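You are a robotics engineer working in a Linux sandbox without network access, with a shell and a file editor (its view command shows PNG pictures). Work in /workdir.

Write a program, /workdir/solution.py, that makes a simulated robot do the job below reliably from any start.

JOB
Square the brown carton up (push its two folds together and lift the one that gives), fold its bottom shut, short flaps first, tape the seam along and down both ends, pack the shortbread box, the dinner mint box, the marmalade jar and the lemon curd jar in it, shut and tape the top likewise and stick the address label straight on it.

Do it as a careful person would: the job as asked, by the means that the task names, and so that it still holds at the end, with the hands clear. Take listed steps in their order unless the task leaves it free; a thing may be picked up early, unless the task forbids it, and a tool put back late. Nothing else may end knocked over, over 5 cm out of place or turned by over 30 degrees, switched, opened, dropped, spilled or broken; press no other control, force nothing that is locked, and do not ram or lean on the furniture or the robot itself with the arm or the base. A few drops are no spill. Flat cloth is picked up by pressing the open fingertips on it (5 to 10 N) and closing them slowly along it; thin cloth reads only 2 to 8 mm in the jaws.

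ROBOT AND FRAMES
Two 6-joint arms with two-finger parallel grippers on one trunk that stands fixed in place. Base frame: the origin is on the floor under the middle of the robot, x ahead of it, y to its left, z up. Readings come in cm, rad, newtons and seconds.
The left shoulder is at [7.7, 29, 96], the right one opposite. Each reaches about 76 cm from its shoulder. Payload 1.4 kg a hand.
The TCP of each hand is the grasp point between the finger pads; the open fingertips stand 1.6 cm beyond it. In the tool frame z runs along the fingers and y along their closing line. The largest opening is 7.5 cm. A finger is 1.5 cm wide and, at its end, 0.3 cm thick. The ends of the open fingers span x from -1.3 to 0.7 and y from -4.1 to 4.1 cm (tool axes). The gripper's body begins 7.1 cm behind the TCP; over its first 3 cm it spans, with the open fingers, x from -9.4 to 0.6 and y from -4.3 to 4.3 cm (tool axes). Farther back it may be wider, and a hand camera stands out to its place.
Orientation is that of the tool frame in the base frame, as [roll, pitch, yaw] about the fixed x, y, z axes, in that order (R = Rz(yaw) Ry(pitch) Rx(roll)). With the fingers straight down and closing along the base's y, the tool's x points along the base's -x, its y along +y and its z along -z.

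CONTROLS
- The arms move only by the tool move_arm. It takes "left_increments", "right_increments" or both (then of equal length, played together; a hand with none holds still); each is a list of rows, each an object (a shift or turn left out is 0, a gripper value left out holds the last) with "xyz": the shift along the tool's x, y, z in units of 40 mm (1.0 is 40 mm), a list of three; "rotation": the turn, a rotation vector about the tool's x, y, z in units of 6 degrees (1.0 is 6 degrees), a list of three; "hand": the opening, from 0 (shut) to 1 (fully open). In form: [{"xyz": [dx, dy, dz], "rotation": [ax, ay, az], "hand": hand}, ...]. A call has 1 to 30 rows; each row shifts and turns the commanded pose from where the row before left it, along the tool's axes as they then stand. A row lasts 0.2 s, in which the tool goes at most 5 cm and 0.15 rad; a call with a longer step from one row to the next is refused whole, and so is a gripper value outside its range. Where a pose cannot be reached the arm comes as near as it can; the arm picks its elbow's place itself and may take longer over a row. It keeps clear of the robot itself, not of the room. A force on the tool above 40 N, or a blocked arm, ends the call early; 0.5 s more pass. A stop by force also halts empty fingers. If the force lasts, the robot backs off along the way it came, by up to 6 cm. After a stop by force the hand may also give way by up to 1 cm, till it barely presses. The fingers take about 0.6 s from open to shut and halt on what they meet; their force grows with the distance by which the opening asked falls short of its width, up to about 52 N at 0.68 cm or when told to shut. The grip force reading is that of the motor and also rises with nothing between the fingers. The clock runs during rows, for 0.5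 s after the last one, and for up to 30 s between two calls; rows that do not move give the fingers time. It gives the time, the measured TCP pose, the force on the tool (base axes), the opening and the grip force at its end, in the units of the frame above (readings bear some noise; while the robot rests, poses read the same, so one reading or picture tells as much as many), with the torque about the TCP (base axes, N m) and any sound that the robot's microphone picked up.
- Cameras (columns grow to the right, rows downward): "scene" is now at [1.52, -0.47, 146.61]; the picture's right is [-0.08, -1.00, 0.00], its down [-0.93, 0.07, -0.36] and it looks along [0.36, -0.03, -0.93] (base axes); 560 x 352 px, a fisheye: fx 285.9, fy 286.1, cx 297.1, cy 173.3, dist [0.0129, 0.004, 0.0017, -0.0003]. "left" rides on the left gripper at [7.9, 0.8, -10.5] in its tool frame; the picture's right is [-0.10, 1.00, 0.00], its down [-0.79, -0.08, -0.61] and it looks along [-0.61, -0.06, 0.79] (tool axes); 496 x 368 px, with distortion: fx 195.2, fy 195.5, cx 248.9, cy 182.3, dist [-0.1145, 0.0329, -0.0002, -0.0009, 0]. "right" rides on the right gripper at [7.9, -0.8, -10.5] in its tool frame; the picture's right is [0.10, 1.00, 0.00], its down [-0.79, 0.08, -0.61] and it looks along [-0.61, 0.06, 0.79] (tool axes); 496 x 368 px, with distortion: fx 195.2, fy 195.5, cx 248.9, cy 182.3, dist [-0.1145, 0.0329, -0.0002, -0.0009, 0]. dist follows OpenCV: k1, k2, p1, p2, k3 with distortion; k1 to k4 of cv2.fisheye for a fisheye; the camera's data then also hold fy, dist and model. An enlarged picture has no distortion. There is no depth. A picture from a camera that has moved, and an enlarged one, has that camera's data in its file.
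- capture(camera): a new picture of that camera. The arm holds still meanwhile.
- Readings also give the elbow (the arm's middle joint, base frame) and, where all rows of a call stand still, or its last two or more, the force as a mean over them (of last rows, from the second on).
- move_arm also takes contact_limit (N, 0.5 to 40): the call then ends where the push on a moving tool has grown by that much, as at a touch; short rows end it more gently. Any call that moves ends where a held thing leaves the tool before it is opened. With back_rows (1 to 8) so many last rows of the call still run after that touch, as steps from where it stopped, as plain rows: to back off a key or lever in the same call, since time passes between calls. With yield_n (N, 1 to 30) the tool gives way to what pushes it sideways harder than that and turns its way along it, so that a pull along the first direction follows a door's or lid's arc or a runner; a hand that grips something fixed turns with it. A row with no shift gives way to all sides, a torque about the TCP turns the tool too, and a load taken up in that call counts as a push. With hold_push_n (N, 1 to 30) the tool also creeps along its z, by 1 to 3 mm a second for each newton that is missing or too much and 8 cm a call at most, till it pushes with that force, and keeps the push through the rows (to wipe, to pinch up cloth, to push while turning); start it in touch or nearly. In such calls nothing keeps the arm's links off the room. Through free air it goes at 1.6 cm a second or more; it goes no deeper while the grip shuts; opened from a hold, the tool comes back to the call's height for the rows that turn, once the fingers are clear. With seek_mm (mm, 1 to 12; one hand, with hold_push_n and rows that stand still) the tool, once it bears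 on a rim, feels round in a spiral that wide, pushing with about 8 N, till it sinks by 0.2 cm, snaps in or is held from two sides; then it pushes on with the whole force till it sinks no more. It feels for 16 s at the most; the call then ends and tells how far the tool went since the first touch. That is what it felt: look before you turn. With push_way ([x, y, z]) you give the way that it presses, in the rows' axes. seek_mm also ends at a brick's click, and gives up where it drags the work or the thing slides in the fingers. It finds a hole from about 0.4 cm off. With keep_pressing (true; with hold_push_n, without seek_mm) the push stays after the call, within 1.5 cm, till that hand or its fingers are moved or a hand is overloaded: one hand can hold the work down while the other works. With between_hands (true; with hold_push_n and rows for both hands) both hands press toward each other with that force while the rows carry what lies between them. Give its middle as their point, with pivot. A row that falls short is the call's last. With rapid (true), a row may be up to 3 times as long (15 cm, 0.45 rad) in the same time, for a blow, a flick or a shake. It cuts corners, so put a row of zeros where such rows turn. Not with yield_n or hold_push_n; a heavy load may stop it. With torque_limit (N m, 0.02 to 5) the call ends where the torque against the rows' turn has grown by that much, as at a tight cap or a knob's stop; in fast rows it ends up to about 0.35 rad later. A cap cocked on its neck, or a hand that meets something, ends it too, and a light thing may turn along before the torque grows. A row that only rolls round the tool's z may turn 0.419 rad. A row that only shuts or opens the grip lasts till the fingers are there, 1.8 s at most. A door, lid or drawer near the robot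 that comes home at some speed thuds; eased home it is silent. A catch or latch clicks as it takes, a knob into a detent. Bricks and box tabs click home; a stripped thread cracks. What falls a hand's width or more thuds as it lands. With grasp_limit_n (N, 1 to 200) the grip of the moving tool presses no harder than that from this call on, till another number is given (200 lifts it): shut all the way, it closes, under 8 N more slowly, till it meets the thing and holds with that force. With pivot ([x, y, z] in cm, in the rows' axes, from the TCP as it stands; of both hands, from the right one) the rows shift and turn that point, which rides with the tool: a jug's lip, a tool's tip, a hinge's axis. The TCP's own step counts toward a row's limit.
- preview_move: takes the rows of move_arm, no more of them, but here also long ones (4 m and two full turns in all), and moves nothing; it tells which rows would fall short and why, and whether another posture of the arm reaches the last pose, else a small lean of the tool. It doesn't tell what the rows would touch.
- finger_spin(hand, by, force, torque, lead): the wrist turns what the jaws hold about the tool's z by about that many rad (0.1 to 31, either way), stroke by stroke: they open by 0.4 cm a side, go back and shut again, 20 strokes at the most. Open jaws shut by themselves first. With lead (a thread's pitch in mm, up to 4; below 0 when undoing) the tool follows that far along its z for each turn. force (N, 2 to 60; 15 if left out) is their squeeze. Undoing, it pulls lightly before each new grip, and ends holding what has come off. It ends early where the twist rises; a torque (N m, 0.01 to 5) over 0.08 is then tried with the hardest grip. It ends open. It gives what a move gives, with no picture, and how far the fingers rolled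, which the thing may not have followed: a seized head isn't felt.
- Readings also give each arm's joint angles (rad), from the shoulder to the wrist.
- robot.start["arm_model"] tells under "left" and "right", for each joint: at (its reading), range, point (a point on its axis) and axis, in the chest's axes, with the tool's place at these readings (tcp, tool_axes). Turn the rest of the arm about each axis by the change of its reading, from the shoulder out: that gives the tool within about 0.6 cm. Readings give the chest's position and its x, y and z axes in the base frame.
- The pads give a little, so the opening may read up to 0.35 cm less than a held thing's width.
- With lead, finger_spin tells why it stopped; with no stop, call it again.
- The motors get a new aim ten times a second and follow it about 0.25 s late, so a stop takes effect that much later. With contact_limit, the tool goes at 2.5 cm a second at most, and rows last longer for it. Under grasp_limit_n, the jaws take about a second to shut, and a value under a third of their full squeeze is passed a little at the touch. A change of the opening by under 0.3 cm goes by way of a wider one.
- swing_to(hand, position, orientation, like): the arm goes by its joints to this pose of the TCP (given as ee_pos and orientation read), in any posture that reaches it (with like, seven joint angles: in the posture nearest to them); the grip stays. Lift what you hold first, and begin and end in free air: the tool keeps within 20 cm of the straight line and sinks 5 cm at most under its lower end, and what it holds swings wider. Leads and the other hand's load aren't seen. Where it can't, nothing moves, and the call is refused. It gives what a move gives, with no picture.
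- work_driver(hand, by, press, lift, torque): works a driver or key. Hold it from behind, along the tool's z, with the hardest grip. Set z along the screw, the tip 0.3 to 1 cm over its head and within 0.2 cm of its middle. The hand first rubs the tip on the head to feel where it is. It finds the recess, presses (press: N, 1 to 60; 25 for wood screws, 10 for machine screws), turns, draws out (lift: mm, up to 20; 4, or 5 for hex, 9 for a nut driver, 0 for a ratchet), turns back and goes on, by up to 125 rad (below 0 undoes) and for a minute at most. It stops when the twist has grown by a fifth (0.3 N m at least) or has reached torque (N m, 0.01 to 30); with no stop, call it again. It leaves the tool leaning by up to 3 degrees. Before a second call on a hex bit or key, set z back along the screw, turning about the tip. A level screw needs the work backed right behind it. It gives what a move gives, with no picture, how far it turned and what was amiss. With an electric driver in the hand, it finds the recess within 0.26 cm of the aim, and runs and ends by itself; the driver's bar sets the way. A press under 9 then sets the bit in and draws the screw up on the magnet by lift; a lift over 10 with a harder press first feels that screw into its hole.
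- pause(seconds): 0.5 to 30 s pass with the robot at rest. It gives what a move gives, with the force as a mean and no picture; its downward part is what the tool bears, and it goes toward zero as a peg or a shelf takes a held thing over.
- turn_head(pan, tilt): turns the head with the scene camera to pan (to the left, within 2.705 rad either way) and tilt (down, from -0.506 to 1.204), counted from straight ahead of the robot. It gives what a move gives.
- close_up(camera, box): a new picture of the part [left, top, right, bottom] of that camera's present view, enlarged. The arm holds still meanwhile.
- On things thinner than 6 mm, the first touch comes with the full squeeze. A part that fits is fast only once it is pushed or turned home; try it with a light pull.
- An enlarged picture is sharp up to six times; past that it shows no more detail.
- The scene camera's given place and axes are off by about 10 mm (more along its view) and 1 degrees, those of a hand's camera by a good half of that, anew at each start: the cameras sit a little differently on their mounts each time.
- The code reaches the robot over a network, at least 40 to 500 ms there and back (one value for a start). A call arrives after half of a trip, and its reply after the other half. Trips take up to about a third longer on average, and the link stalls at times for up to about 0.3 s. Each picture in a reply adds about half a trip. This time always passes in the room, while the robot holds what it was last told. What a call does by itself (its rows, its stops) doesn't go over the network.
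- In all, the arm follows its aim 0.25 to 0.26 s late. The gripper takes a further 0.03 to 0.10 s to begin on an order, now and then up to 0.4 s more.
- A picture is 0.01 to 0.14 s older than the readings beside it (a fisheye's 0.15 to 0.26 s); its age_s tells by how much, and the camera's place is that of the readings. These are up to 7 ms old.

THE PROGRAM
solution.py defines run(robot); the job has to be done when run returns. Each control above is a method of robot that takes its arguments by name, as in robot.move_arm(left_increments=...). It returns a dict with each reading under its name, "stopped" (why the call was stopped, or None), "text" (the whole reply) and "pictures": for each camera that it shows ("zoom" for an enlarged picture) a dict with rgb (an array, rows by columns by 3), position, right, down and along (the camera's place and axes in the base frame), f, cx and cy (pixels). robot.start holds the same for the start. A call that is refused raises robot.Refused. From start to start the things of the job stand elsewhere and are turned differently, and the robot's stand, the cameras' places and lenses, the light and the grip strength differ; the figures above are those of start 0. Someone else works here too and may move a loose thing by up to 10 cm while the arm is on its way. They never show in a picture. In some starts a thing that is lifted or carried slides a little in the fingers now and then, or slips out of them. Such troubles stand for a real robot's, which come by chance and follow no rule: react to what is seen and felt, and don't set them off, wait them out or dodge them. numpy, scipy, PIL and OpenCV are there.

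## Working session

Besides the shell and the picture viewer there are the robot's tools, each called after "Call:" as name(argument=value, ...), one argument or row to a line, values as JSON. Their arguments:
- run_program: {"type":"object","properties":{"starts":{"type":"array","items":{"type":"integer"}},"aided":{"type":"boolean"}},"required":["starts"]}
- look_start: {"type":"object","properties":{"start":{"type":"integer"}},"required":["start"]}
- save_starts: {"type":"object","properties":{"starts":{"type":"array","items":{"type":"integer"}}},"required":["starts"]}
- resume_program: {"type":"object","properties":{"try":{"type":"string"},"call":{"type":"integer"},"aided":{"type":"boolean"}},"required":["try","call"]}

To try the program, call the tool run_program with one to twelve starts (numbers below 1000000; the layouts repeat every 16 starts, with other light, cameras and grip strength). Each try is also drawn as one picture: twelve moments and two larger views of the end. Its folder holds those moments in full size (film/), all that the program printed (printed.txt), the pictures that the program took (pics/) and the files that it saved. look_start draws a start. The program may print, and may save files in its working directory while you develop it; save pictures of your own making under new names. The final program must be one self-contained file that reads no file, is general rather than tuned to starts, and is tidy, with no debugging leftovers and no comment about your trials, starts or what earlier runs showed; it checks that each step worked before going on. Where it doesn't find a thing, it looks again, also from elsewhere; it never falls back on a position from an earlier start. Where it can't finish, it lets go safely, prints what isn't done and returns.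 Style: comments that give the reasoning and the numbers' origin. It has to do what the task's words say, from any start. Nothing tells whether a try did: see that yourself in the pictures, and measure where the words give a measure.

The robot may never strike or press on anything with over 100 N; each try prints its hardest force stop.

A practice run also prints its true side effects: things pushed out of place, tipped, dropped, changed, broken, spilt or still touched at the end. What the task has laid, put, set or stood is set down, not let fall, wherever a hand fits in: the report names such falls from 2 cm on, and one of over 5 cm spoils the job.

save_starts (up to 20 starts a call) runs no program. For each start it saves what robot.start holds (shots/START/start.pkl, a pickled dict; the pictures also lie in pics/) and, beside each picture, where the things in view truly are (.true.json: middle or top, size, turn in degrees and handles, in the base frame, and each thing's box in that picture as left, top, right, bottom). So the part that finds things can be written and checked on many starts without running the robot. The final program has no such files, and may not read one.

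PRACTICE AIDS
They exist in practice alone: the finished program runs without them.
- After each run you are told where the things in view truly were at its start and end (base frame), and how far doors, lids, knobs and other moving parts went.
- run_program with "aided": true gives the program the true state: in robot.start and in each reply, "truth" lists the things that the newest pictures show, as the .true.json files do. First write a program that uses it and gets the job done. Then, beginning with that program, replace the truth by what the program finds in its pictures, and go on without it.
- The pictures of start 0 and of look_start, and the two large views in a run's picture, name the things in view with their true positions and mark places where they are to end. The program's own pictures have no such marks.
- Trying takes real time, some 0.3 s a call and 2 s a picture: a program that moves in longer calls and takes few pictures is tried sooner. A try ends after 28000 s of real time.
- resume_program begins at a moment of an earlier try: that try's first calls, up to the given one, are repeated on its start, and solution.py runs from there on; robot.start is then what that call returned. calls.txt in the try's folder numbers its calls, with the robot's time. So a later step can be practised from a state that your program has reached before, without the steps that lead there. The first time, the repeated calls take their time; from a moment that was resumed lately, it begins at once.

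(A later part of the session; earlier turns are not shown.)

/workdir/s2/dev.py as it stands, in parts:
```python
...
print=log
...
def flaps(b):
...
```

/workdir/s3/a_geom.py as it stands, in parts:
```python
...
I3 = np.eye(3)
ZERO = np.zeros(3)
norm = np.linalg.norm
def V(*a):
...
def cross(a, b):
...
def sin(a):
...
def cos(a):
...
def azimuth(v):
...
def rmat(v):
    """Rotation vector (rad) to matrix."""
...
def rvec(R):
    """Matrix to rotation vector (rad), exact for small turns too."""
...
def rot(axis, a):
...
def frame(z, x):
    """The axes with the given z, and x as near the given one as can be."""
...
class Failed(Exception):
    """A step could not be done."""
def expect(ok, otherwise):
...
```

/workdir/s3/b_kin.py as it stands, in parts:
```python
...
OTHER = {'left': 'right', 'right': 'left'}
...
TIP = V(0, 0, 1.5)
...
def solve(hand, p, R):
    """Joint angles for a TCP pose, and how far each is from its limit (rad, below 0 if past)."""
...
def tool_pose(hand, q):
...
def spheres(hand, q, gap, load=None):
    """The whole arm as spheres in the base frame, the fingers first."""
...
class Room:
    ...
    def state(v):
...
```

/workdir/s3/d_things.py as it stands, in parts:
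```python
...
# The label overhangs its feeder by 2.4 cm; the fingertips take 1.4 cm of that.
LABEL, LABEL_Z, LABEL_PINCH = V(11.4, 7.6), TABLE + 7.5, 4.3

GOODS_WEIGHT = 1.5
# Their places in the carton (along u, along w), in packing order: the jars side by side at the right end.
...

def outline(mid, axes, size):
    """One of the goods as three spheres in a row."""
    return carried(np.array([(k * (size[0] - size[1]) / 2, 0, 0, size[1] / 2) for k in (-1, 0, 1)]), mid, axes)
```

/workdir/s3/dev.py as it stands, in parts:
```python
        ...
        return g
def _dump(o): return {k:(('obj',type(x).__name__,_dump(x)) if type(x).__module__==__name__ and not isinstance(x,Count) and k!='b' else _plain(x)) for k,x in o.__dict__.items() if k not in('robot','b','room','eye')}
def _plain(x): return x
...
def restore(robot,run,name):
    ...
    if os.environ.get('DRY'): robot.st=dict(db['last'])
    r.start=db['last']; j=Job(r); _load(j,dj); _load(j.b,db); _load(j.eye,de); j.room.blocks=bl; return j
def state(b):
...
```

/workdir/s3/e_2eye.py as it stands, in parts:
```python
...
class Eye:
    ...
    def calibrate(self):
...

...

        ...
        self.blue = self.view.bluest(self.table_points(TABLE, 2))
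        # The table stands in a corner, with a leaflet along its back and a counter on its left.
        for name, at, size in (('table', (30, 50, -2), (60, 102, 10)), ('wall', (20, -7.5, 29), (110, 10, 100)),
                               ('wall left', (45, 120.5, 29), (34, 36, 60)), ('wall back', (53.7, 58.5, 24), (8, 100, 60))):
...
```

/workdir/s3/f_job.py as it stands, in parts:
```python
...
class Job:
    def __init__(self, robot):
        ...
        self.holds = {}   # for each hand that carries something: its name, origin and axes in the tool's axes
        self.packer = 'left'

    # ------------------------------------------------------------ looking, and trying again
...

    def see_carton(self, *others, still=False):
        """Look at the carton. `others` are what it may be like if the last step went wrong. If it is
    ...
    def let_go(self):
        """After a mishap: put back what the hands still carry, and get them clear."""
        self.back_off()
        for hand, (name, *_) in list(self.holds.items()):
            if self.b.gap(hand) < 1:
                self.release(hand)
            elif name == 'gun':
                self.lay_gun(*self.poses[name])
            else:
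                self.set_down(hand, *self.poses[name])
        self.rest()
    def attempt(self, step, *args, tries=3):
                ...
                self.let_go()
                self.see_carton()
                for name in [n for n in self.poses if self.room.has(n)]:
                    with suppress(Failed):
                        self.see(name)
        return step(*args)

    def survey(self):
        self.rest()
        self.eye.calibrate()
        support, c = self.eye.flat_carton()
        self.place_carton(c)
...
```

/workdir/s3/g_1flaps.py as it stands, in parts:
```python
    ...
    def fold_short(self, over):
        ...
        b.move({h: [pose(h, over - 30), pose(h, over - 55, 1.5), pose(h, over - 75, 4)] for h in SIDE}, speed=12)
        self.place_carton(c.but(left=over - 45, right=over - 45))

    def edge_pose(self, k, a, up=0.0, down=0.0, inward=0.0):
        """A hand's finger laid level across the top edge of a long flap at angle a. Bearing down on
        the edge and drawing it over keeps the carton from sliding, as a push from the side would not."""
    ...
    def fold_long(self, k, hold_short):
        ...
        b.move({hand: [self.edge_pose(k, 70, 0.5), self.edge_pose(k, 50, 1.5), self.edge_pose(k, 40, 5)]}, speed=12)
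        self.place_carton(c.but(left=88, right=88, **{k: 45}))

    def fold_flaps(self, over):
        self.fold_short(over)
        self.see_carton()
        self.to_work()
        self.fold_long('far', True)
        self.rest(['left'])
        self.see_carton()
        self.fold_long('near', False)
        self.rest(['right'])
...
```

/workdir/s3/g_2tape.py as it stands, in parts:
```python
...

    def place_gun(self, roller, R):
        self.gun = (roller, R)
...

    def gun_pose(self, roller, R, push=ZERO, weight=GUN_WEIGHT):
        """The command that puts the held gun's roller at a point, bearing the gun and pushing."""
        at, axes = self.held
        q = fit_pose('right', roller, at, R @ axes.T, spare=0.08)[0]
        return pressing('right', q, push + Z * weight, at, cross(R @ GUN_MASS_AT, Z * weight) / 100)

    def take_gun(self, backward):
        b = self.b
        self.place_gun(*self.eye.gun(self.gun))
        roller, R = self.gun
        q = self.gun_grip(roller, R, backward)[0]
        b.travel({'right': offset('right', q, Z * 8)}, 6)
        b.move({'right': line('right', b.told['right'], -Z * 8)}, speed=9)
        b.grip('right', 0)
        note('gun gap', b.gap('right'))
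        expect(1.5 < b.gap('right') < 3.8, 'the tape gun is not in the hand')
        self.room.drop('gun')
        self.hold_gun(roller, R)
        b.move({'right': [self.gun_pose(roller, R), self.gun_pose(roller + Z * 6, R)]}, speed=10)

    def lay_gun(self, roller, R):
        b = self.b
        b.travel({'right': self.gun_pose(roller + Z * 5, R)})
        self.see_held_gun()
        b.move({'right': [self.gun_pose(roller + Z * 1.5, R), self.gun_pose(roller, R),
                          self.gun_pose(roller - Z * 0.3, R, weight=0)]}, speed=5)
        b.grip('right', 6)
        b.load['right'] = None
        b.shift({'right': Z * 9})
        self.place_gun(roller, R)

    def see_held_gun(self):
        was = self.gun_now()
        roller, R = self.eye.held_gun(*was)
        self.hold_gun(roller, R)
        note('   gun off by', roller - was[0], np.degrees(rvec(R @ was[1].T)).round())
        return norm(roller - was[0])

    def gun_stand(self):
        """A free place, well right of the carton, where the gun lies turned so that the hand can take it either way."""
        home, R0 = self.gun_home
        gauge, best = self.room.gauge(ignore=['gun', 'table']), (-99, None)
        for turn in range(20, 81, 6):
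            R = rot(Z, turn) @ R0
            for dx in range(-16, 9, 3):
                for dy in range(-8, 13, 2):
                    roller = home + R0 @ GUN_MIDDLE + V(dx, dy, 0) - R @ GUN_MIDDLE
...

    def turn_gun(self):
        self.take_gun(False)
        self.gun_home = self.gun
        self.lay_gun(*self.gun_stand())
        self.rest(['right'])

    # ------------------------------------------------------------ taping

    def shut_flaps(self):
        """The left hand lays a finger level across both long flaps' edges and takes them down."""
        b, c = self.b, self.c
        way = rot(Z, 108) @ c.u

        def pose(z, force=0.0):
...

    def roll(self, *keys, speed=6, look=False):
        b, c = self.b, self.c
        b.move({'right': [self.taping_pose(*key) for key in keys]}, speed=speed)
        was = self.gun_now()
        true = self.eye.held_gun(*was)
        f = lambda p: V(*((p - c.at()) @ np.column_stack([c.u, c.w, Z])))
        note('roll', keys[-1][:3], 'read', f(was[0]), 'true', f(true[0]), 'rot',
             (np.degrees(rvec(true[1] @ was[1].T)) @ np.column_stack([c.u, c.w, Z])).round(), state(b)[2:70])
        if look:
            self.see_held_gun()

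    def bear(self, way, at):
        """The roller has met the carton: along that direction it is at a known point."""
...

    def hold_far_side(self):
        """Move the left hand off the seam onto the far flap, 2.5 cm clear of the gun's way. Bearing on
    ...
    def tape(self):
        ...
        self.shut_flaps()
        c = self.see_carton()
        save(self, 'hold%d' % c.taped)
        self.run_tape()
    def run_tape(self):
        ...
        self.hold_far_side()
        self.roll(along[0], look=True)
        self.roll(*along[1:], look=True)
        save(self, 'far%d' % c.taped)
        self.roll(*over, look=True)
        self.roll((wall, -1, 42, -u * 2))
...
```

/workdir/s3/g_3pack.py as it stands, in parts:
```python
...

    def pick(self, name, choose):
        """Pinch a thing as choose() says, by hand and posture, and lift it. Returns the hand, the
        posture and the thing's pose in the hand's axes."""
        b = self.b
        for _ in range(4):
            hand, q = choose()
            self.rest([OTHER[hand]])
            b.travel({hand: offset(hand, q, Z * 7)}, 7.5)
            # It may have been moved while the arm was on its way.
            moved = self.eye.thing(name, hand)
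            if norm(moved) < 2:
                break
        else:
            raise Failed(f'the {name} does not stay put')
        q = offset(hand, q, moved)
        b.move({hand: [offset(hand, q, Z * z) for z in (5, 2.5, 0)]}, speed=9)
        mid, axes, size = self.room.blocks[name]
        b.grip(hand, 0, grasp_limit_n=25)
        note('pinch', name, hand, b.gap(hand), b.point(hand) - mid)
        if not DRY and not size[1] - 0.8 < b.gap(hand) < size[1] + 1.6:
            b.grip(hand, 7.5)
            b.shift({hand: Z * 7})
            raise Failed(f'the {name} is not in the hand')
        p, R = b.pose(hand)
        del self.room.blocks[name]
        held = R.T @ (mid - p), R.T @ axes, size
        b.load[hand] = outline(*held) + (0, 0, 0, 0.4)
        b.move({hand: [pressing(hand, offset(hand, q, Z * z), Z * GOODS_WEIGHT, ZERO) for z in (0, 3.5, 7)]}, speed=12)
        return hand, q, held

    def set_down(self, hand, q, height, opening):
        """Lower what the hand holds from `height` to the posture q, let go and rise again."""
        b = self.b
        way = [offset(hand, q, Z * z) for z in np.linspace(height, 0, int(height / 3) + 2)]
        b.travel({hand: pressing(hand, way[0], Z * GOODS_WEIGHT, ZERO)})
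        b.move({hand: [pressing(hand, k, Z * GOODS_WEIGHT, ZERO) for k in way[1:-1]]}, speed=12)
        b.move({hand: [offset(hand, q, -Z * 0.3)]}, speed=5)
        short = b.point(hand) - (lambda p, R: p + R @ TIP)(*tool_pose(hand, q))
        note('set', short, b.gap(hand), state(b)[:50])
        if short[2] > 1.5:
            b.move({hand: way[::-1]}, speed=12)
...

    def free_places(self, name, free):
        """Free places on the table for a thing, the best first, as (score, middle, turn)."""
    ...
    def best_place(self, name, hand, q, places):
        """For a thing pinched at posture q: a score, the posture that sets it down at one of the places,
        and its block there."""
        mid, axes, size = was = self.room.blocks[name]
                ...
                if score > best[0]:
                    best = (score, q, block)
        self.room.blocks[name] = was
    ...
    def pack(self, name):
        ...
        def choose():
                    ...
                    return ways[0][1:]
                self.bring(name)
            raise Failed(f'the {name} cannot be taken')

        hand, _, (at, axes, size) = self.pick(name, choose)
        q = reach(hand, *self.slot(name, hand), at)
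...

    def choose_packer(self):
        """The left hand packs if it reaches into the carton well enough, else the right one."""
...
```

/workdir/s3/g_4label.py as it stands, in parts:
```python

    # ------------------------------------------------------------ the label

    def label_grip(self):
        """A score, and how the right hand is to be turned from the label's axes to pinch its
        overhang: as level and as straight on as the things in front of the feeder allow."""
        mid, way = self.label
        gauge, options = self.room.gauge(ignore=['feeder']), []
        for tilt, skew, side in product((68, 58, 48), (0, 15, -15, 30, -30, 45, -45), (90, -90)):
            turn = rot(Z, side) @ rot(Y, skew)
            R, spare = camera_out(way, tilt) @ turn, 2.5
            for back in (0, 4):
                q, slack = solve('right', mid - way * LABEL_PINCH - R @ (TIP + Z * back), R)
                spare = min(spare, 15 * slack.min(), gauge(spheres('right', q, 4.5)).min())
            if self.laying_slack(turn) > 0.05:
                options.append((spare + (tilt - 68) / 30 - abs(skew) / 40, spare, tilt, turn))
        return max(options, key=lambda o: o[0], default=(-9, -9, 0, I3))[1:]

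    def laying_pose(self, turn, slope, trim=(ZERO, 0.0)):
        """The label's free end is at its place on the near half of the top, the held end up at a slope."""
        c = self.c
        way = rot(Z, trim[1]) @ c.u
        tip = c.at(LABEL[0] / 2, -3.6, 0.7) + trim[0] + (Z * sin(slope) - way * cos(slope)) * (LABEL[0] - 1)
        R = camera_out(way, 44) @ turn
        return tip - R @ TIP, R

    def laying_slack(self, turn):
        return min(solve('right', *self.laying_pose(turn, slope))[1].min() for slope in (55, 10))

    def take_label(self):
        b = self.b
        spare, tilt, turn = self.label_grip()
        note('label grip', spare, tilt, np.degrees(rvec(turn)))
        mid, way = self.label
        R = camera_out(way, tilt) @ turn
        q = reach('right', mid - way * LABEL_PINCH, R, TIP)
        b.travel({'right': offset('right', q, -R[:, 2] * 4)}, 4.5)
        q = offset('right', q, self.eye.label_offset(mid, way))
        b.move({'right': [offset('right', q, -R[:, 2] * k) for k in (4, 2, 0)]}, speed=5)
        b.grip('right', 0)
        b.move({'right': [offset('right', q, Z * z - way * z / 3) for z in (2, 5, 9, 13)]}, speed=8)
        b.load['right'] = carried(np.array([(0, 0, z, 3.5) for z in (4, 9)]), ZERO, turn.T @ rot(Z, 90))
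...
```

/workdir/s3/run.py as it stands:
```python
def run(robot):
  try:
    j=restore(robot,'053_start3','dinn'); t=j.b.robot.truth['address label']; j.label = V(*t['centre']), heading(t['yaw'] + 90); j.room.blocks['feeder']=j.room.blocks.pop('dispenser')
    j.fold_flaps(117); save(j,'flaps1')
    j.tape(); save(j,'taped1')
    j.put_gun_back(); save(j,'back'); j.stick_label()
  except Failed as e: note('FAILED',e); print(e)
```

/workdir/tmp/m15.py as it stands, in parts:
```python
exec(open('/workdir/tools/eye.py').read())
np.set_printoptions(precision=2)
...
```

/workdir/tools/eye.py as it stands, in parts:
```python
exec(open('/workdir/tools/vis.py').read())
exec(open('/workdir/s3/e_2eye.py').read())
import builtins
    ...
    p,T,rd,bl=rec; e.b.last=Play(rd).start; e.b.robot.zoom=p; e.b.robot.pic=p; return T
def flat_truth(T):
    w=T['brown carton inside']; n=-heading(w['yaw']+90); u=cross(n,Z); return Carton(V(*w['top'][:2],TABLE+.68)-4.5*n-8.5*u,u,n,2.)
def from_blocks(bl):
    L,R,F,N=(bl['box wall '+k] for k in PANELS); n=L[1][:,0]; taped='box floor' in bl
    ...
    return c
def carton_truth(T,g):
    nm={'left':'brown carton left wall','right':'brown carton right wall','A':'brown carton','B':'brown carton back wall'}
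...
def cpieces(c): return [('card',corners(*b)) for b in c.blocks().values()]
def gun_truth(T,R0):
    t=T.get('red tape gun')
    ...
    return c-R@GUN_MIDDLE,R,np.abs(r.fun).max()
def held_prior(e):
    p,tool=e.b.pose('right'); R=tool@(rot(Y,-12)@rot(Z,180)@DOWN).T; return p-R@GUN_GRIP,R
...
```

```bash
cd /workdir; python3 - <<'E'
def sub(f,a,b,n=1):
    s=open(f).read(); assert a in s,(f,a); open(f,'w').write(s.replace(a,b) if n==0 else s.replace(a,b,n))
def cut(f,a,b,new):
    s=open(f).read(); i=s.index(a); j=s.index(b,i) if b else len(s); open(f,'w').write(s[:i]+new+s[j:])
f='s3/f_job.py'
sub(f,'''    def see_carton(self''','''    def hold(self, hand, name, origin, R):
        """Take note of where a thing is in the hand that holds it."""
        p, tool = self.b.pose(hand)
        self.holds[hand] = name, tool.T @ (origin - p), tool.T @ R
        self.b.load[hand] = carried(SHAPES[name], *self.holds[hand][1:])
        self.room.drop(name)

    def held(self, hand):
        (p, tool), (_, at, axes) = self.b.pose(hand), self.holds[hand]
        return p + tool @ at, tool @ axes

    def release(self, hand, gap):
        name, self.b.load[hand] = self.holds.pop(hand)[0], None
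        self.place(name, *self.poses[name])
        self.b.grip(hand, gap, grasp_limit_n=200)

    def see_carton(self''')
sub(f,"self.release(hand)\n","self.release(hand, 0)\n")
sub(f,"                self.set_down(hand, *self.poses[name])","                self.stand(hand, *self.poses[name])")
sub(f,'''        """After a mishap: put back what the hands still carry, and get them clear."""
        self.back_off()
        for hand, (name, *_) in list(self.holds.items()):
            if self.b.gap(hand) < 1:
                self.release(hand, 0)
            elif name == 'gun':
''','''        """After a mishap: put back what the hands still carry, and get them clear."""
        for hand in [h for h in self.holds if self.b.gap(h) < 1]:
            self.release(hand, 0)
        self.back_off()
        self.rest()
        for hand, (name, *_) in list(self.holds.items()):
            if name == 'gun':
''')
f='s3/d_things.py'
cut(f,'def outline(',None,'''
def outline(mid, axes, size):
    """One of the goods as three spheres in a row."""
    return carried(np.array([(k * (size[0] - size[1]) / 2, 0, 0, size[1] / 2) for k in (-1, 0, 1)]), mid, axes)


# What a hand has to keep clear while it carries a thing.
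SHAPES = {'gun': GUN, **{name: outline(ZERO, I3, size) + (0, 0, 0, 0.4) for name, size in GOODS.items()}}
''')

f='s3/g_1flaps.py'
import re
s=open(f).read(); s=re.sub(r" *self.eye.snap\(.*\n","",s); open(f,'w').write(s)
sub(f,"        self.place_carton(c.but(left=over - 45, right=over - 45))\n","""        self.place_carton(c.but(left=over - 45, right=over - 45))
        c = self.see_carton(self.c.but(left=0), self.c.but(right=0))
        expect(min(c.flaps['left'], c.flaps['right']) > 45, 'a short flap did not stay folded')
""")
cut(f,"        self.place_carton(c.but(left=88",None,'''        self.place_carton(c.but(left=88, right=88, **{k: 45}))
        self.rest()
        expect(self.see_carton(self.c.but(**{k: 0})).flaps[k] > 25, f'the {k} flap did not stay folded')

    def fold_flaps(self, over):
        self.attempt(self.fold_short, over)
        self.attempt(self.to_work)
        self.attempt(self.fold_long, 'far', True)
        self.attempt(self.fold_long, 'near', False)
''')

f='s3/g_2tape.py'
cut(f,'    def place_gun(','    def gun_pose(','')
sub(f,"at, axes = self.held\n","_, at, axes = self.holds['right']\n")
cut(f,'    def take_gun(','    def gun_stand(','''    def take_gun(self, backward):
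        b = self.b
        self.see('gun')
        for _ in range(3):
            # It may be moved while the arm is on its way.
            roller, R = self.poses['gun']
            q = self.gun_grip(roller, R, backward)[0]
            b.travel({'right': offset('right', q, Z * 8)}, 6)
            support, now, axes = self.eye.confirm('gun', roller, R)
            note('  gun hover', support, now - roller)
            if support > 0.55 and norm(now + axes @ GUN_GRIP - roller - R @ GUN_GRIP) < 1.2:
                break
            self.rest()
            self.see('gun')
            if norm(self.poses['gun'][0] - roller) < 0.6:
                b.travel({'right': offset('right', q, Z * 8)}, 6)
                break
        b.move({'right': line('right', b.told['right'], -Z * 8)}, speed=9)
        b.grip('right', 0, grasp_limit_n=200)
        note('gun gap', b.gap('right'))
        if not 1.5 < b.gap('right') < 3.8 and not DRY:
            b.grip('right', 6)
            raise Failed('the tape gun is not in the hand')
        self.hold('right', 'gun', roller, R)
        b.move({'right': [self.gun_pose(roller, R), self.gun_pose(roller + Z * 5, R)]}, speed=10)

    def lay_gun(self, roller, R):
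        b = self.b
        b.travel({'right': self.gun_pose(roller + Z * 5, R)})
        self.see_held_gun()
        self.poses['gun'] = roller, R
        # A stop here means that the table has taken it over.
        with suppress(Stopped):
            b.move({'right': [self.gun_pose(roller + Z * 1.5, R), self.gun_pose(roller, R),
                              self.gun_pose(roller - Z * 0.3, R, weight=0)]}, speed=5)
        self.release('right', 6)
        b.shift({'right': Z * 9})
        self.rest(['right'])

    def see_held_gun(self):
        found = self.eye.held_gun(*self.held('right'))
        told_gun(self, found)
        if found[0] > 0.6:
            self.hold('right', 'gun', *found[1:])

''')
sub(f,"home, R0 = self.gun_home\n","home, R0 = self.poses['gun']\n")
cut(f,'    def turn_gun(','    # ------------------------------------------------------------ taping','''    def turn_gun(self):
        self.take_gun(False)
        self.gun_home = self.gun_home or self.poses['gun']
        self.lay_gun(*self.gun_stand())

    def put_gun_back(self):
        self.take_gun(False)
        self.lay_gun(*self.gun_home)
        self.see('gun')
        (roller, R), (home, R0) = self.poses['gun'], self.gun_home
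        expect(norm(roller - home + (R - R0) @ GUN_MIDDLE) < 3 and R[:, 0] @ R0[:, 0] > cos(18), 'the tape gun is not back in its place')

''')
sub('s3/f_job.py',"        self.packer = 'left'\n","        self.packer, self.gun_home = 'left', None\n")
cut(f,'    def roll(','    def hold_far_side(','''    def roll(self, *keys, speed=6, look=False):
        self.b.move({'right': [self.taping_pose(*key) for key in keys]}, speed=speed)
        told_roll(self, keys[-1], look)
        if look:
            self.see_held_gun()

    def bear(self, way, at):
        """The roller has met the carton: along that direction it is at a known point."""
        roller, R = self.held('right')
        self.hold('right', 'gun', roller + way * np.clip((at - roller) @ way, -1.5, 1.5), R)

''')
sub(f,"c = self.see_carton()\n        save","c = self.see_carton(still=True)\n        save")
sub(f,"self.roll(along[0], look=True)\n        self.roll(*along[1:], look=True)\n        save(self, 'far%d' % c.taped)\n","self.roll(along[0])\n        self.roll(*along[1:])\n")
cut(f,"        self.see_carton()\n        self.lay_gun(*self.gun)",None,"""        self.lay_gun(*self.poses['gun'])
        shares = self.eye.tape(self.see_carton(c.but(far=45, near=45)))
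        note('tape', shares)
        expect(min(self.c.flaps.values()) > 80, 'the flaps did not stay shut')
""")

f='s3/g_3pack.py'
cut(f,'    def pick(','    def free_places(','''    def pick(self, name, choose):
        """Pinch a thing as choose() says, by hand and posture, and lift it. Returns the hand."""
        b, size = self.b, GOODS[name]
        self.see(name)
        for _ in range(4):
            hand, q = choose()
            mid, axes = self.poses[name]
            self.rest([OTHER[hand]])
            b.travel({hand: offset(hand, q, Z * 7)}, 7.5)
            # It may have been moved while the arm was on its way.
            support, seen, turned = self.eye.below(name, mid, axes, hand)
            note('  below', support, seen - mid, azimuth(turned[:, 0]) - azimuth(axes[:, 0]))
            if support > 0.55 and norm((seen - mid)[:2]) < 1.7 and turned[:, 0] @ axes[:, 0] > cos(10):
                break
            self.rest()
            self.see(name)
            if norm(self.poses[name][0] - mid) < 0.6 and self.poses[name][1][:, 0] @ axes[:, 0] > cos(5):
                b.travel({hand: offset(hand, q, Z * 7)}, 7.5)
                seen = seen if support > 0.55 else mid
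                break
        else:
            raise Failed(f'the {name} does not stay put')
        # Part of what the hand's camera sees as an offset is the hand's unknown lean.
        aside = 0.6 * (seen - mid) * (1, 1, 0)
        q = offset(hand, q, aside)
        b.move({hand: [offset(hand, q, Z * z) for z in (5, 2.5, 0)]}, speed=9)
        b.grip(hand, 0, grasp_limit_n=25)
        note('pinch', name, hand, b.gap(hand), b.point(hand) - mid)
        if not size[1] - 0.8 < b.gap(hand) < size[1] + 1.6 and not DRY:
            b.grip(hand, 7.5)
            b.shift({hand: Z * 7})
            raise Failed(f'the {name} is not in the hand')
        self.hold(hand, name, mid + aside, axes)
        b.move({hand: [pressing(hand, offset(hand, q, Z * z), Z * GOODS_WEIGHT, ZERO) for z in (0, 3.5, 7)]}, speed=12)
        return hand

    def set_down(self, hand, q, height, opening):
        """Lower what the hand holds from `height` to the posture q, let go and rise again."""
        b, name = self.b, self.holds[hand][0]
        way = [offset(hand, q, Z * z) for z in np.linspace(height, 0, int(height / 3) + 2)]
        b.travel({hand: pressing(hand, way[0], Z * GOODS_WEIGHT, ZERO)})
        b.move({hand: [pressing(hand, k, Z * GOODS_WEIGHT, ZERO) for k in way[1:-1]]}, speed=12)
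        b.move({hand: [offset(hand, q, -Z * 0.3)]}, speed=5)
        short = b.pose(hand)[0][2] - tool_pose(hand, q)[0][2]
        note('set', short, b.gap(hand), state(b)[:50])
        if short > 2.2 or b.gap(hand) < 1 and not DRY:
            b.move({hand: way[::-1]}, speed=12)
            raise Failed(f'the {name} could not be set down')
        self.poses[name] = self.held(hand)
        self.release(hand, min(7.5, b.gap(hand) + opening))
        b.move({hand: way[-2::-1]}, speed=14)

    def stand(self, hand, mid, axes):
        name, at, held = self.holds[hand]
        self.set_down(hand, reach(hand, mid, axes @ held.T, at), 7, 3)
        self.place(name, mid, axes)

    def bring(self, name, free={}):
        """Stand a thing where it can be taken for packing, clear of the blocks in `free` too."""
        plan = []

        def choose():
            places, kinds, options = self.free_places(name, free), set(), []
            for score, hand, q in self.pinches(name, False):
                kind = (hand, *np.round(tool_pose(hand, q)[1][:, 2] * 1.6))
                if kind not in kinds and len(kinds) < 9:
                    kinds.add(kind)
                    rating, *place = self.best_place(name, hand, q, places)
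                    options.append((rating + 2 * score, hand, q, place))
            options = [o for o in options if o[3]]
            if not options:
                raise Failed(f'the {name} cannot be stood anywhere better')
            score, hand, q, plan[:] = max(options, key=first)
            note('place', name, hand, score, self.room.blocks[name][0], plan[0])
            return hand, q

        self.stand(self.pick(name, choose), *plan)

''')
sub(f,'''a score, the posture that sets it down at one of the places,
        and its block there."""''','''a score, and its middle and axes at the best of the places."""''')
sub(f,"best = (score, q, block)","best = (score, *block[:2])")
cut(f,"        hand, _, (at, axes, size) = self.pick(name, choose)","    def choose_packer",'''        self.see_carton()
        hand = self.pick(name, choose)
        q = reach(hand, *self.slot(name, hand), self.holds[hand][1])
        note('pack', name, hand, whois(b, hand, q, GOODS[name][1] + 1), whois(b, hand, offset(hand, q, Z * 10), GOODS[name][1]))
        self.set_down(hand, q, 20.5, 1.2)
        self.room.drop(name)
        told_packed(self, name, hand)
        self.rest([hand])

''')
sub(f,"                self.bring(name)\n","                self.bring(name)\n                self.rest()\n                self.see(name)\n")

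f='s3/g_4label.py'
open(f,'w').write('''
    # ------------------------------------------------------------ the label

    def label_grip(self):
        """The room (cm) that the right hand has to pinch the label's overhang, its tilt, and how it is
        turned from there: as level and as straight on as the things in front of the feeder allow."""
        mid, way = self.poses['label'][0], self.poses['label'][1][:, 0]
        gauge, options = self.room.gauge(ignore=['label']), []
        for tilt, skew, side in product((68, 58, 48), (0, 15, -15, 30, -30, 45, -45), (90, -90)):
            turn = rot(Z, side) @ rot(Y, skew)
            R, spare = camera_out(way, tilt) @ turn, 2.5
            for back in (0, 4):
                q, slack = solve('right', mid - way * LABEL_PINCH - R @ (TIP + Z * back), R)
                spare = min(spare, 15 * slack.min(), gauge(spheres('right', q, 4.5)).min())
            if min(solve('right', *self.laying_pose(turn, slope))[1].min() for slope in (58, 10)) > 0.05:
                options.append((spare + (tilt - 68) / 30 - abs(skew) / 40, spare, tilt, turn))
        return max(options, key=first, default=(-9, -9, 0, I3))[1:]

    def held_end(self, slope):
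        """Where the fingertips hold the label when its free end is at its place on the near half of the top."""
        c = self.c
        return c.at(LABEL[0] / 2, LABEL_PLACE, 0.7) + (Z * sin(slope) - c.u * cos(slope)) * (2 * LABEL_PINCH + 1.5)

    def laying_pose(self, turn, slope, shift=ZERO, lean=I3):
        R = lean @ camera_out(self.c.u, 44) @ turn
        return self.held_end(slope) + shift - R @ TIP, R

    def take_label(self):
        """Pinch the label, peel it off its feeder and hold it 3 cm over its place. Returns how the hand is turned."""
        b = self.b
        self.see('label')
        spare, tilt, turn = self.label_grip()
        note('label grip', spare, tilt, np.degrees(rvec(turn)))
        mid, axes = self.poses['label']
        way = axes[:, 0]
        R = camera_out(way, tilt) @ turn
        q = reach('right', mid - way * LABEL_PINCH, R, TIP)
        b.travel({'right': offset('right', q, -R[:, 2] * 4)}, 4.5)
        support, seen, _ = self.eye.label(mid, axes, 'right')
        lag = tool_pose('right', b.told['right'])[0] - b.pose('right')[0]
        note('label below', support, seen - mid, lag)
        expect(support > 0.4 and norm(seen - mid) < 3.5, 'the label is not before the fingers')
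        q = offset('right', q, seen - mid + lag + way * 0.3)
        b.move({'right': [offset('right', q, -R[:, 2] * k) for k in (4, 2, 0)]}, speed=5)
        b.grip('right', 0, grasp_limit_n=200)
        b.move({'right': [offset('right', q, Z * z - way * z / 3) for z in (2, 5, 9, 13)]}, speed=8)
        b.load['right'] = carried(np.array([(0, 0, z, 3.5) for z in (4, 9)]), ZERO, turn.T @ rot(Z, 90))
        try:
            b.travel({'right': reach('right', *self.laying_pose(turn, 58, Z * 3))})
        finally:
            b.load['right'] = None
        expect(self.see_held_label(58)[0] > 0.4, 'the label is not in the hand')
        return turn

    def see_held_label(self, slope):
        along = self.c.u * cos(slope) - Z * sin(slope)
        guess = self.held_end(slope) + Z * 3 + along * LABEL_PINCH
        found = self.eye.label(guess, frame(cross(along, cross(Z, along)), along))
        note('label held', found[0], found[1] - guess, math.degrees(math.asin(-found[2][2, 0])), azimuth(found[2][:, 1]) - 90 - azimuth(self.c.u))
        return found

    def stick_label(self):
        """Set the label's free end down first, then lower the held end along its arc. The left hand
        presses it on, so that it leaves the right one's finger, and dabs it down all along."""
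        b, c = self.b, self.see_carton()
        turn = self.attempt(self.take_label)
        slope, shift, lean = 58, ZERO, I3
        for _ in range(2):
            support, mid, axes = self.see_held_label(slope)
            if support > 0.5:
                shift = shift + self.held_end(slope) + Z * 3 - (mid - axes[:, 0] * LABEL_PINCH)
                lean = rmat(cross(axes[:, 1], cross(Z, c.u))) @ lean
                slope = np.clip(math.degrees(math.asin(-axes[2, 0])), 45, 70)
            b.move({'right': [reach('right', *self.laying_pose(turn, slope, shift + Z * 3, lean))]}, speed=6)
        b.move({'right': [reach('right', *self.laying_pose(turn, a, shift, lean)) for a in np.linspace(slope, 10, 5)]}, speed=5)

        def dab(u):
            q = fit_pose('left', c.at(u, LABEL_PLACE, 0.7), TIP, camera_out(-c.u, 40), weight=np.array([8 * c.u, c.w, 3 * Z]))[0]
            return [offset('left', q, Z * 2.2), q, pressing('left', q, -Z * 7)]

        b.travel({'left': offset('left', dab(3.5)[0], Z * 2)}, 4)
        b.move({'left': dab(3.5)}, speed=6)
        b.grip('right', 1.2)
        b.move({'right': [offset('right', b.told['right'], by) for by in (-c.u * 2.5, Z * 4 - c.u * 7)]}, speed=5)
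        self.rest(['right'])
        b.move({'left': dab(3.5)[1::-1] + [q for u in (1, -1.5, -4.3, 4.8) for d in [dab(u)] for q in d + d[::-1]]}, speed=8)
        self.rest()
        c = self.see_carton()
        support, mid, axes = self.eye.label(c.at(0, LABEL_PLACE, 0.7), c.axes)
        note('label end', support, (mid - c.at()) @ np.column_stack([c.u, c.w, Z]), azimuth(axes[:, 0]) - azimuth(c.u), b.robot.now.get('address label'))
        expect(support > 0.4 and axes[:, 0] @ c.u > cos(8), 'the label is not seen straight on the carton')
''')
sub('s3/d_things.py',"LABEL, LABEL_Z, LABEL_PINCH = V(11.4, 7.6), TABLE + 7.5, 4.3\n","LABEL, LABEL_Z, LABEL_PINCH = V(11.4, 7.6), TABLE + 7.5, 4.3\nLABEL_PLACE = -3.6  # from the seam\n")

f='s3/dev.py'
src=open('tools/eye.py').read()
g=lambda a,b: src[src.index(a):src.index(b)]
open(f,'a').write(g('def flat_truth','def from_blocks')+g('def carton_truth','EYES={}')+g('def gun_truth','def held_prior')+'''
def keep(e,tag,shot):
    r=e.b.robot
    if not DRY: pickle.dump((shot.pic,r.now,{k:v for k,v in e.b.last.items() if k not in('pictures','truth')},e.room.blocks),open(f'shot_{r.calls:03d}_{tag}.pkl','wb'))
def told_carton(j,found):
    q,c=found; s=f'  see#{j.b.robot.calls} {q:.2f} {c.mid} {azimuth(c.u):.0f} n{c.n[2]:.0f} a{c.angle:.0f} {[round(x) for x in c.flaps.values()]}'
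    try:
        t=carton_truth(j.b.robot.now,c); s+=f' | err {c.mid-t[0].mid} {azimuth(c.u)-azimuth(t[0].u):.0f} a{t[0].angle:.0f} {[round(x) for x in t[0].flaps.values()]} res {t[2]:.1f}'
    except Exception: pass
    note(s)
TRUE={'gun':'red tape gun','label':'address label'}
def told_thing(j,name,found):
    q,o,R=found; t=j.b.robot.now.get(TRUE.get(name,name)); m=o+R@GUN_MIDDLE if name=='gun' else o
    e=m-V(*t['centre']) if t else None
    if q<.7 or e is None or norm(e)>.5: note('  thing',j.b.robot.calls,name,q,m,e,t and (t['yaw'],t.get('tilt')))
def told_gun(j,found):
    q,o,R=found; was=j.held('right'); t=None if DRY else gun_truth(j.b.robot.now,R)
    note('   gun',q,'moved',o-was[0],np.degrees(rvec(R@was[1].T)).round(),'err',t and o-t[0])
def told_roll(j,key,look):
    c=j.c; note('roll',j.b.robot.calls,np.array(key[:3]),(j.held('right')[0]-c.at())@np.column_stack([c.u,c.w,Z]))
def told_packed(j,name,hand):
    if DRY: return
    j.b.robot.capture(camera=hand); t=j.b.robot.now.get(name); c=j.c
    note('packed',name,t and ((V(*t['centre'])-c.at())@np.column_stack([c.u,c.w,Z]),t.get('tilt')))
''')
sub(f,"if k not in('robot','b','room','eye')}","if k not in('robot','b','room','eye','masks')}")
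sub(f,"    r.start=db['last']; j=Job(r);","    r.start=db['last']; Eye.mount=lambda s,h:None; j=Job(r);")
open('s3/e_3dry.py','w').write('''
if DRY:
  class Eye(Eye):
    def __init__(s,b): s.b=b; s.room=b.room; s.view=None
    def overview(s): return None
    def calibrate(s):
        t=s.b.robot.truth; d=t.get('microwave timer dial',t.get('microwave power dial')); s.o=o=V(d['centre'][0]-58,d['centre'][1]-46.6,0); s.front=30+o[0]; s.side=-59+o[1]; s.furnish(V(s.front,s.side,TABLE-3))
    def flat_carton(s): return 1,flat_truth(s.b.robot.truth)
    def find(s,name,shot):
        t=s.b.robot.truth.get(TRUE.get(name,name)) or {'centre':s.o+V(51.4,-41.6,76.9),'yaw':10}; R=rot(Z,t['yaw']+90*(name=='label'))
        return 1,V(*t['centre'])-(name=='gun')*R@GUN_MIDDLE,R
    def confirm(s,name,o,R): return 1,o,R
    def below(s,name,o,R,h): return 1,o,R
    def held_gun(s,o,R): return 1,o,R
    def label(s,o,R,h=None): return 1,o,R
    def tape(s,c): return [1,1]
    def carton(s,g): return 1,g[0]
''')
f='s3/e_2eye.py'
sub(f,"""        # The table stands in a corner, with a leaflet along its back and a counter on its left.
""",'''        self.furnish(corner)

    def furnish(self, corner):
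        """The table stands in a corner, with a leaflet along its back and a counter on its left."""
''')
open('s3/run.py','w').write('''

def run(robot):
  try:
    j=Job(Count(robot)); j.attempt(j.survey,tries=1); save(j,'room'); j.square_up(); save(j,'square')
    j.attempt(j.stand_up); save(j,'stand')
    j.fold_flaps(135); save(j,'flaps0')
    j.attempt(j.turn_gun); save(j,'gun')
    j.attempt(j.tape,tries=2); save(j,'taped0')
    j.turn_over(); j.choose_packer(); save(j,'over')
    for n in SLOTS: j.attempt(j.pack,n); save(j,n[:4])
    j.see_carton(); j.fold_flaps(117); save(j,'flaps1')
    j.attempt(j.tape,tries=2); save(j,'taped1')
    j.attempt(j.put_gun_back); save(j,'back'); j.stick_label(); note('DONE')
  except Failed as e: note('FAILED',e); print(e)
  except Exception:
    import traceback; note('CRASH',traceback.format_exc()[-900:])
''')
E
cp s3/run.py s3/run_main.txt
cat > tools/mk3.sh <<'E'
#!/bin/bash
cd /workdir; cat s3/a_geom.py s3/b_kin.py s3/c_motion.py s3/d_things.py s3/dev.py s3/e_1see.py s3/e_2eye.py s3/e_3dry.py s3/f_job.py s3/g_*.py s3/run.py 2>/dev/null > solution.py; python3 -m py_compile solution.py
E
tools/mk3.sh; G='^carry\|packer\|^work [0-2-]\|FAILED\|CRASH\|AGAIN\|^label\|Error\|^pack ' tools/dryc.sh 3 0
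```

```text
#3 dry ok 683 s 271 calls; c [38 -8] 0.16 Tp; c [40 -16] 124 0.18 Tp; c [40 -16] 0.15 Tp; c [46 -6] 0.07 Tp; packer right -0.32 0.51; pack S right [(-0.7, 'box floor', 57), (-0.1, 'table', 57)] [(1.2, 'box flap far', 27), (2.7, 'box wall far', 57)]; pack M right [(-0.8, 'box floor', 57), (-0.2, 'table', 57)] [(1.4, 'box flap near', 11), (2.8, 'box wall near', 58)]; pack J1 right [(-0.0, 'box wall far', 29), (-0.0, 'box flap far', 29)] [(0.8, 'box flap far', 27), (1.0, 'box flap left', 57)]; pack J2 right [(-0.0, 'box wall near', 13), (-0.0, 'box flap near', 13)] [(0.8, 'box flap near', 11), (1.3, 'box flap left', 57)]; c [40 -16] 124 0.18 Tp; label grip 1.65 48 [11.8 -11.8 89.4]; label below 1 [0 0 0] [0 -0 0]; label held 1 [0 0 0] 58.0 -360.0; label held 1 [0 0 0] 58.0 -360.0; label held 1 [0 0 0] 58.0 -360.0; label end 1 [-0 -3.6 0.7] 0.0 {'name': 'address label', 'centre': [67.1, -29.1, 81.5], 'size': [7.6, 11.4, 0.0], 'yaw': -84.0, 'tilt': 0, 'foot_top_z'; 
#0 dry ok 665 s 274 calls; c [40 -8] 0.15 Tp; c [44 -16] 125 0.18 Tp; c [44 -8] 0.17 Tp; c [40 -10] 0.09 Tp; packer right -0.2 0.76; pack S right [(-0.7, 'box floor', 58), (-0.1, 'table', 58)] [(1.1, 'box flap far', 27), (2.7, 'box wall far', 58)]; pack M right [(-0.8, 'box floor', 59), (-0.2, 'table', 59)] [(1.4, 'box flap near', 11), (2.8, 'box wall near', 57)]; pack J1 right [(-0.0, 'box wall far', 29), (-0.0, 'box flap far', 29)] [(0.8, 'box flap far', 27), (1.0, 'box flap left', 57)]; pack J2 right [(-0.0, 'box wall near', 13), (-0.0, 'box flap near', 13)] [(0.8, 'box flap near', 11), (1.3, 'box flap left', 57)]; c [44 -16] 125 0.18 Tp; label grip -1.67 68 [11.8 -11.8 89.4]; AGAIN take_label no free way for the right arm; label grip -1.67 68 [11.8 -11.8 89.4]; AGAIN take_label no free way for the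 right arm; label grip -1.67 68 [11.8 -11.8 89.4]; FAILED no free way for the right arm; 
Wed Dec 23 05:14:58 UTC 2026
```

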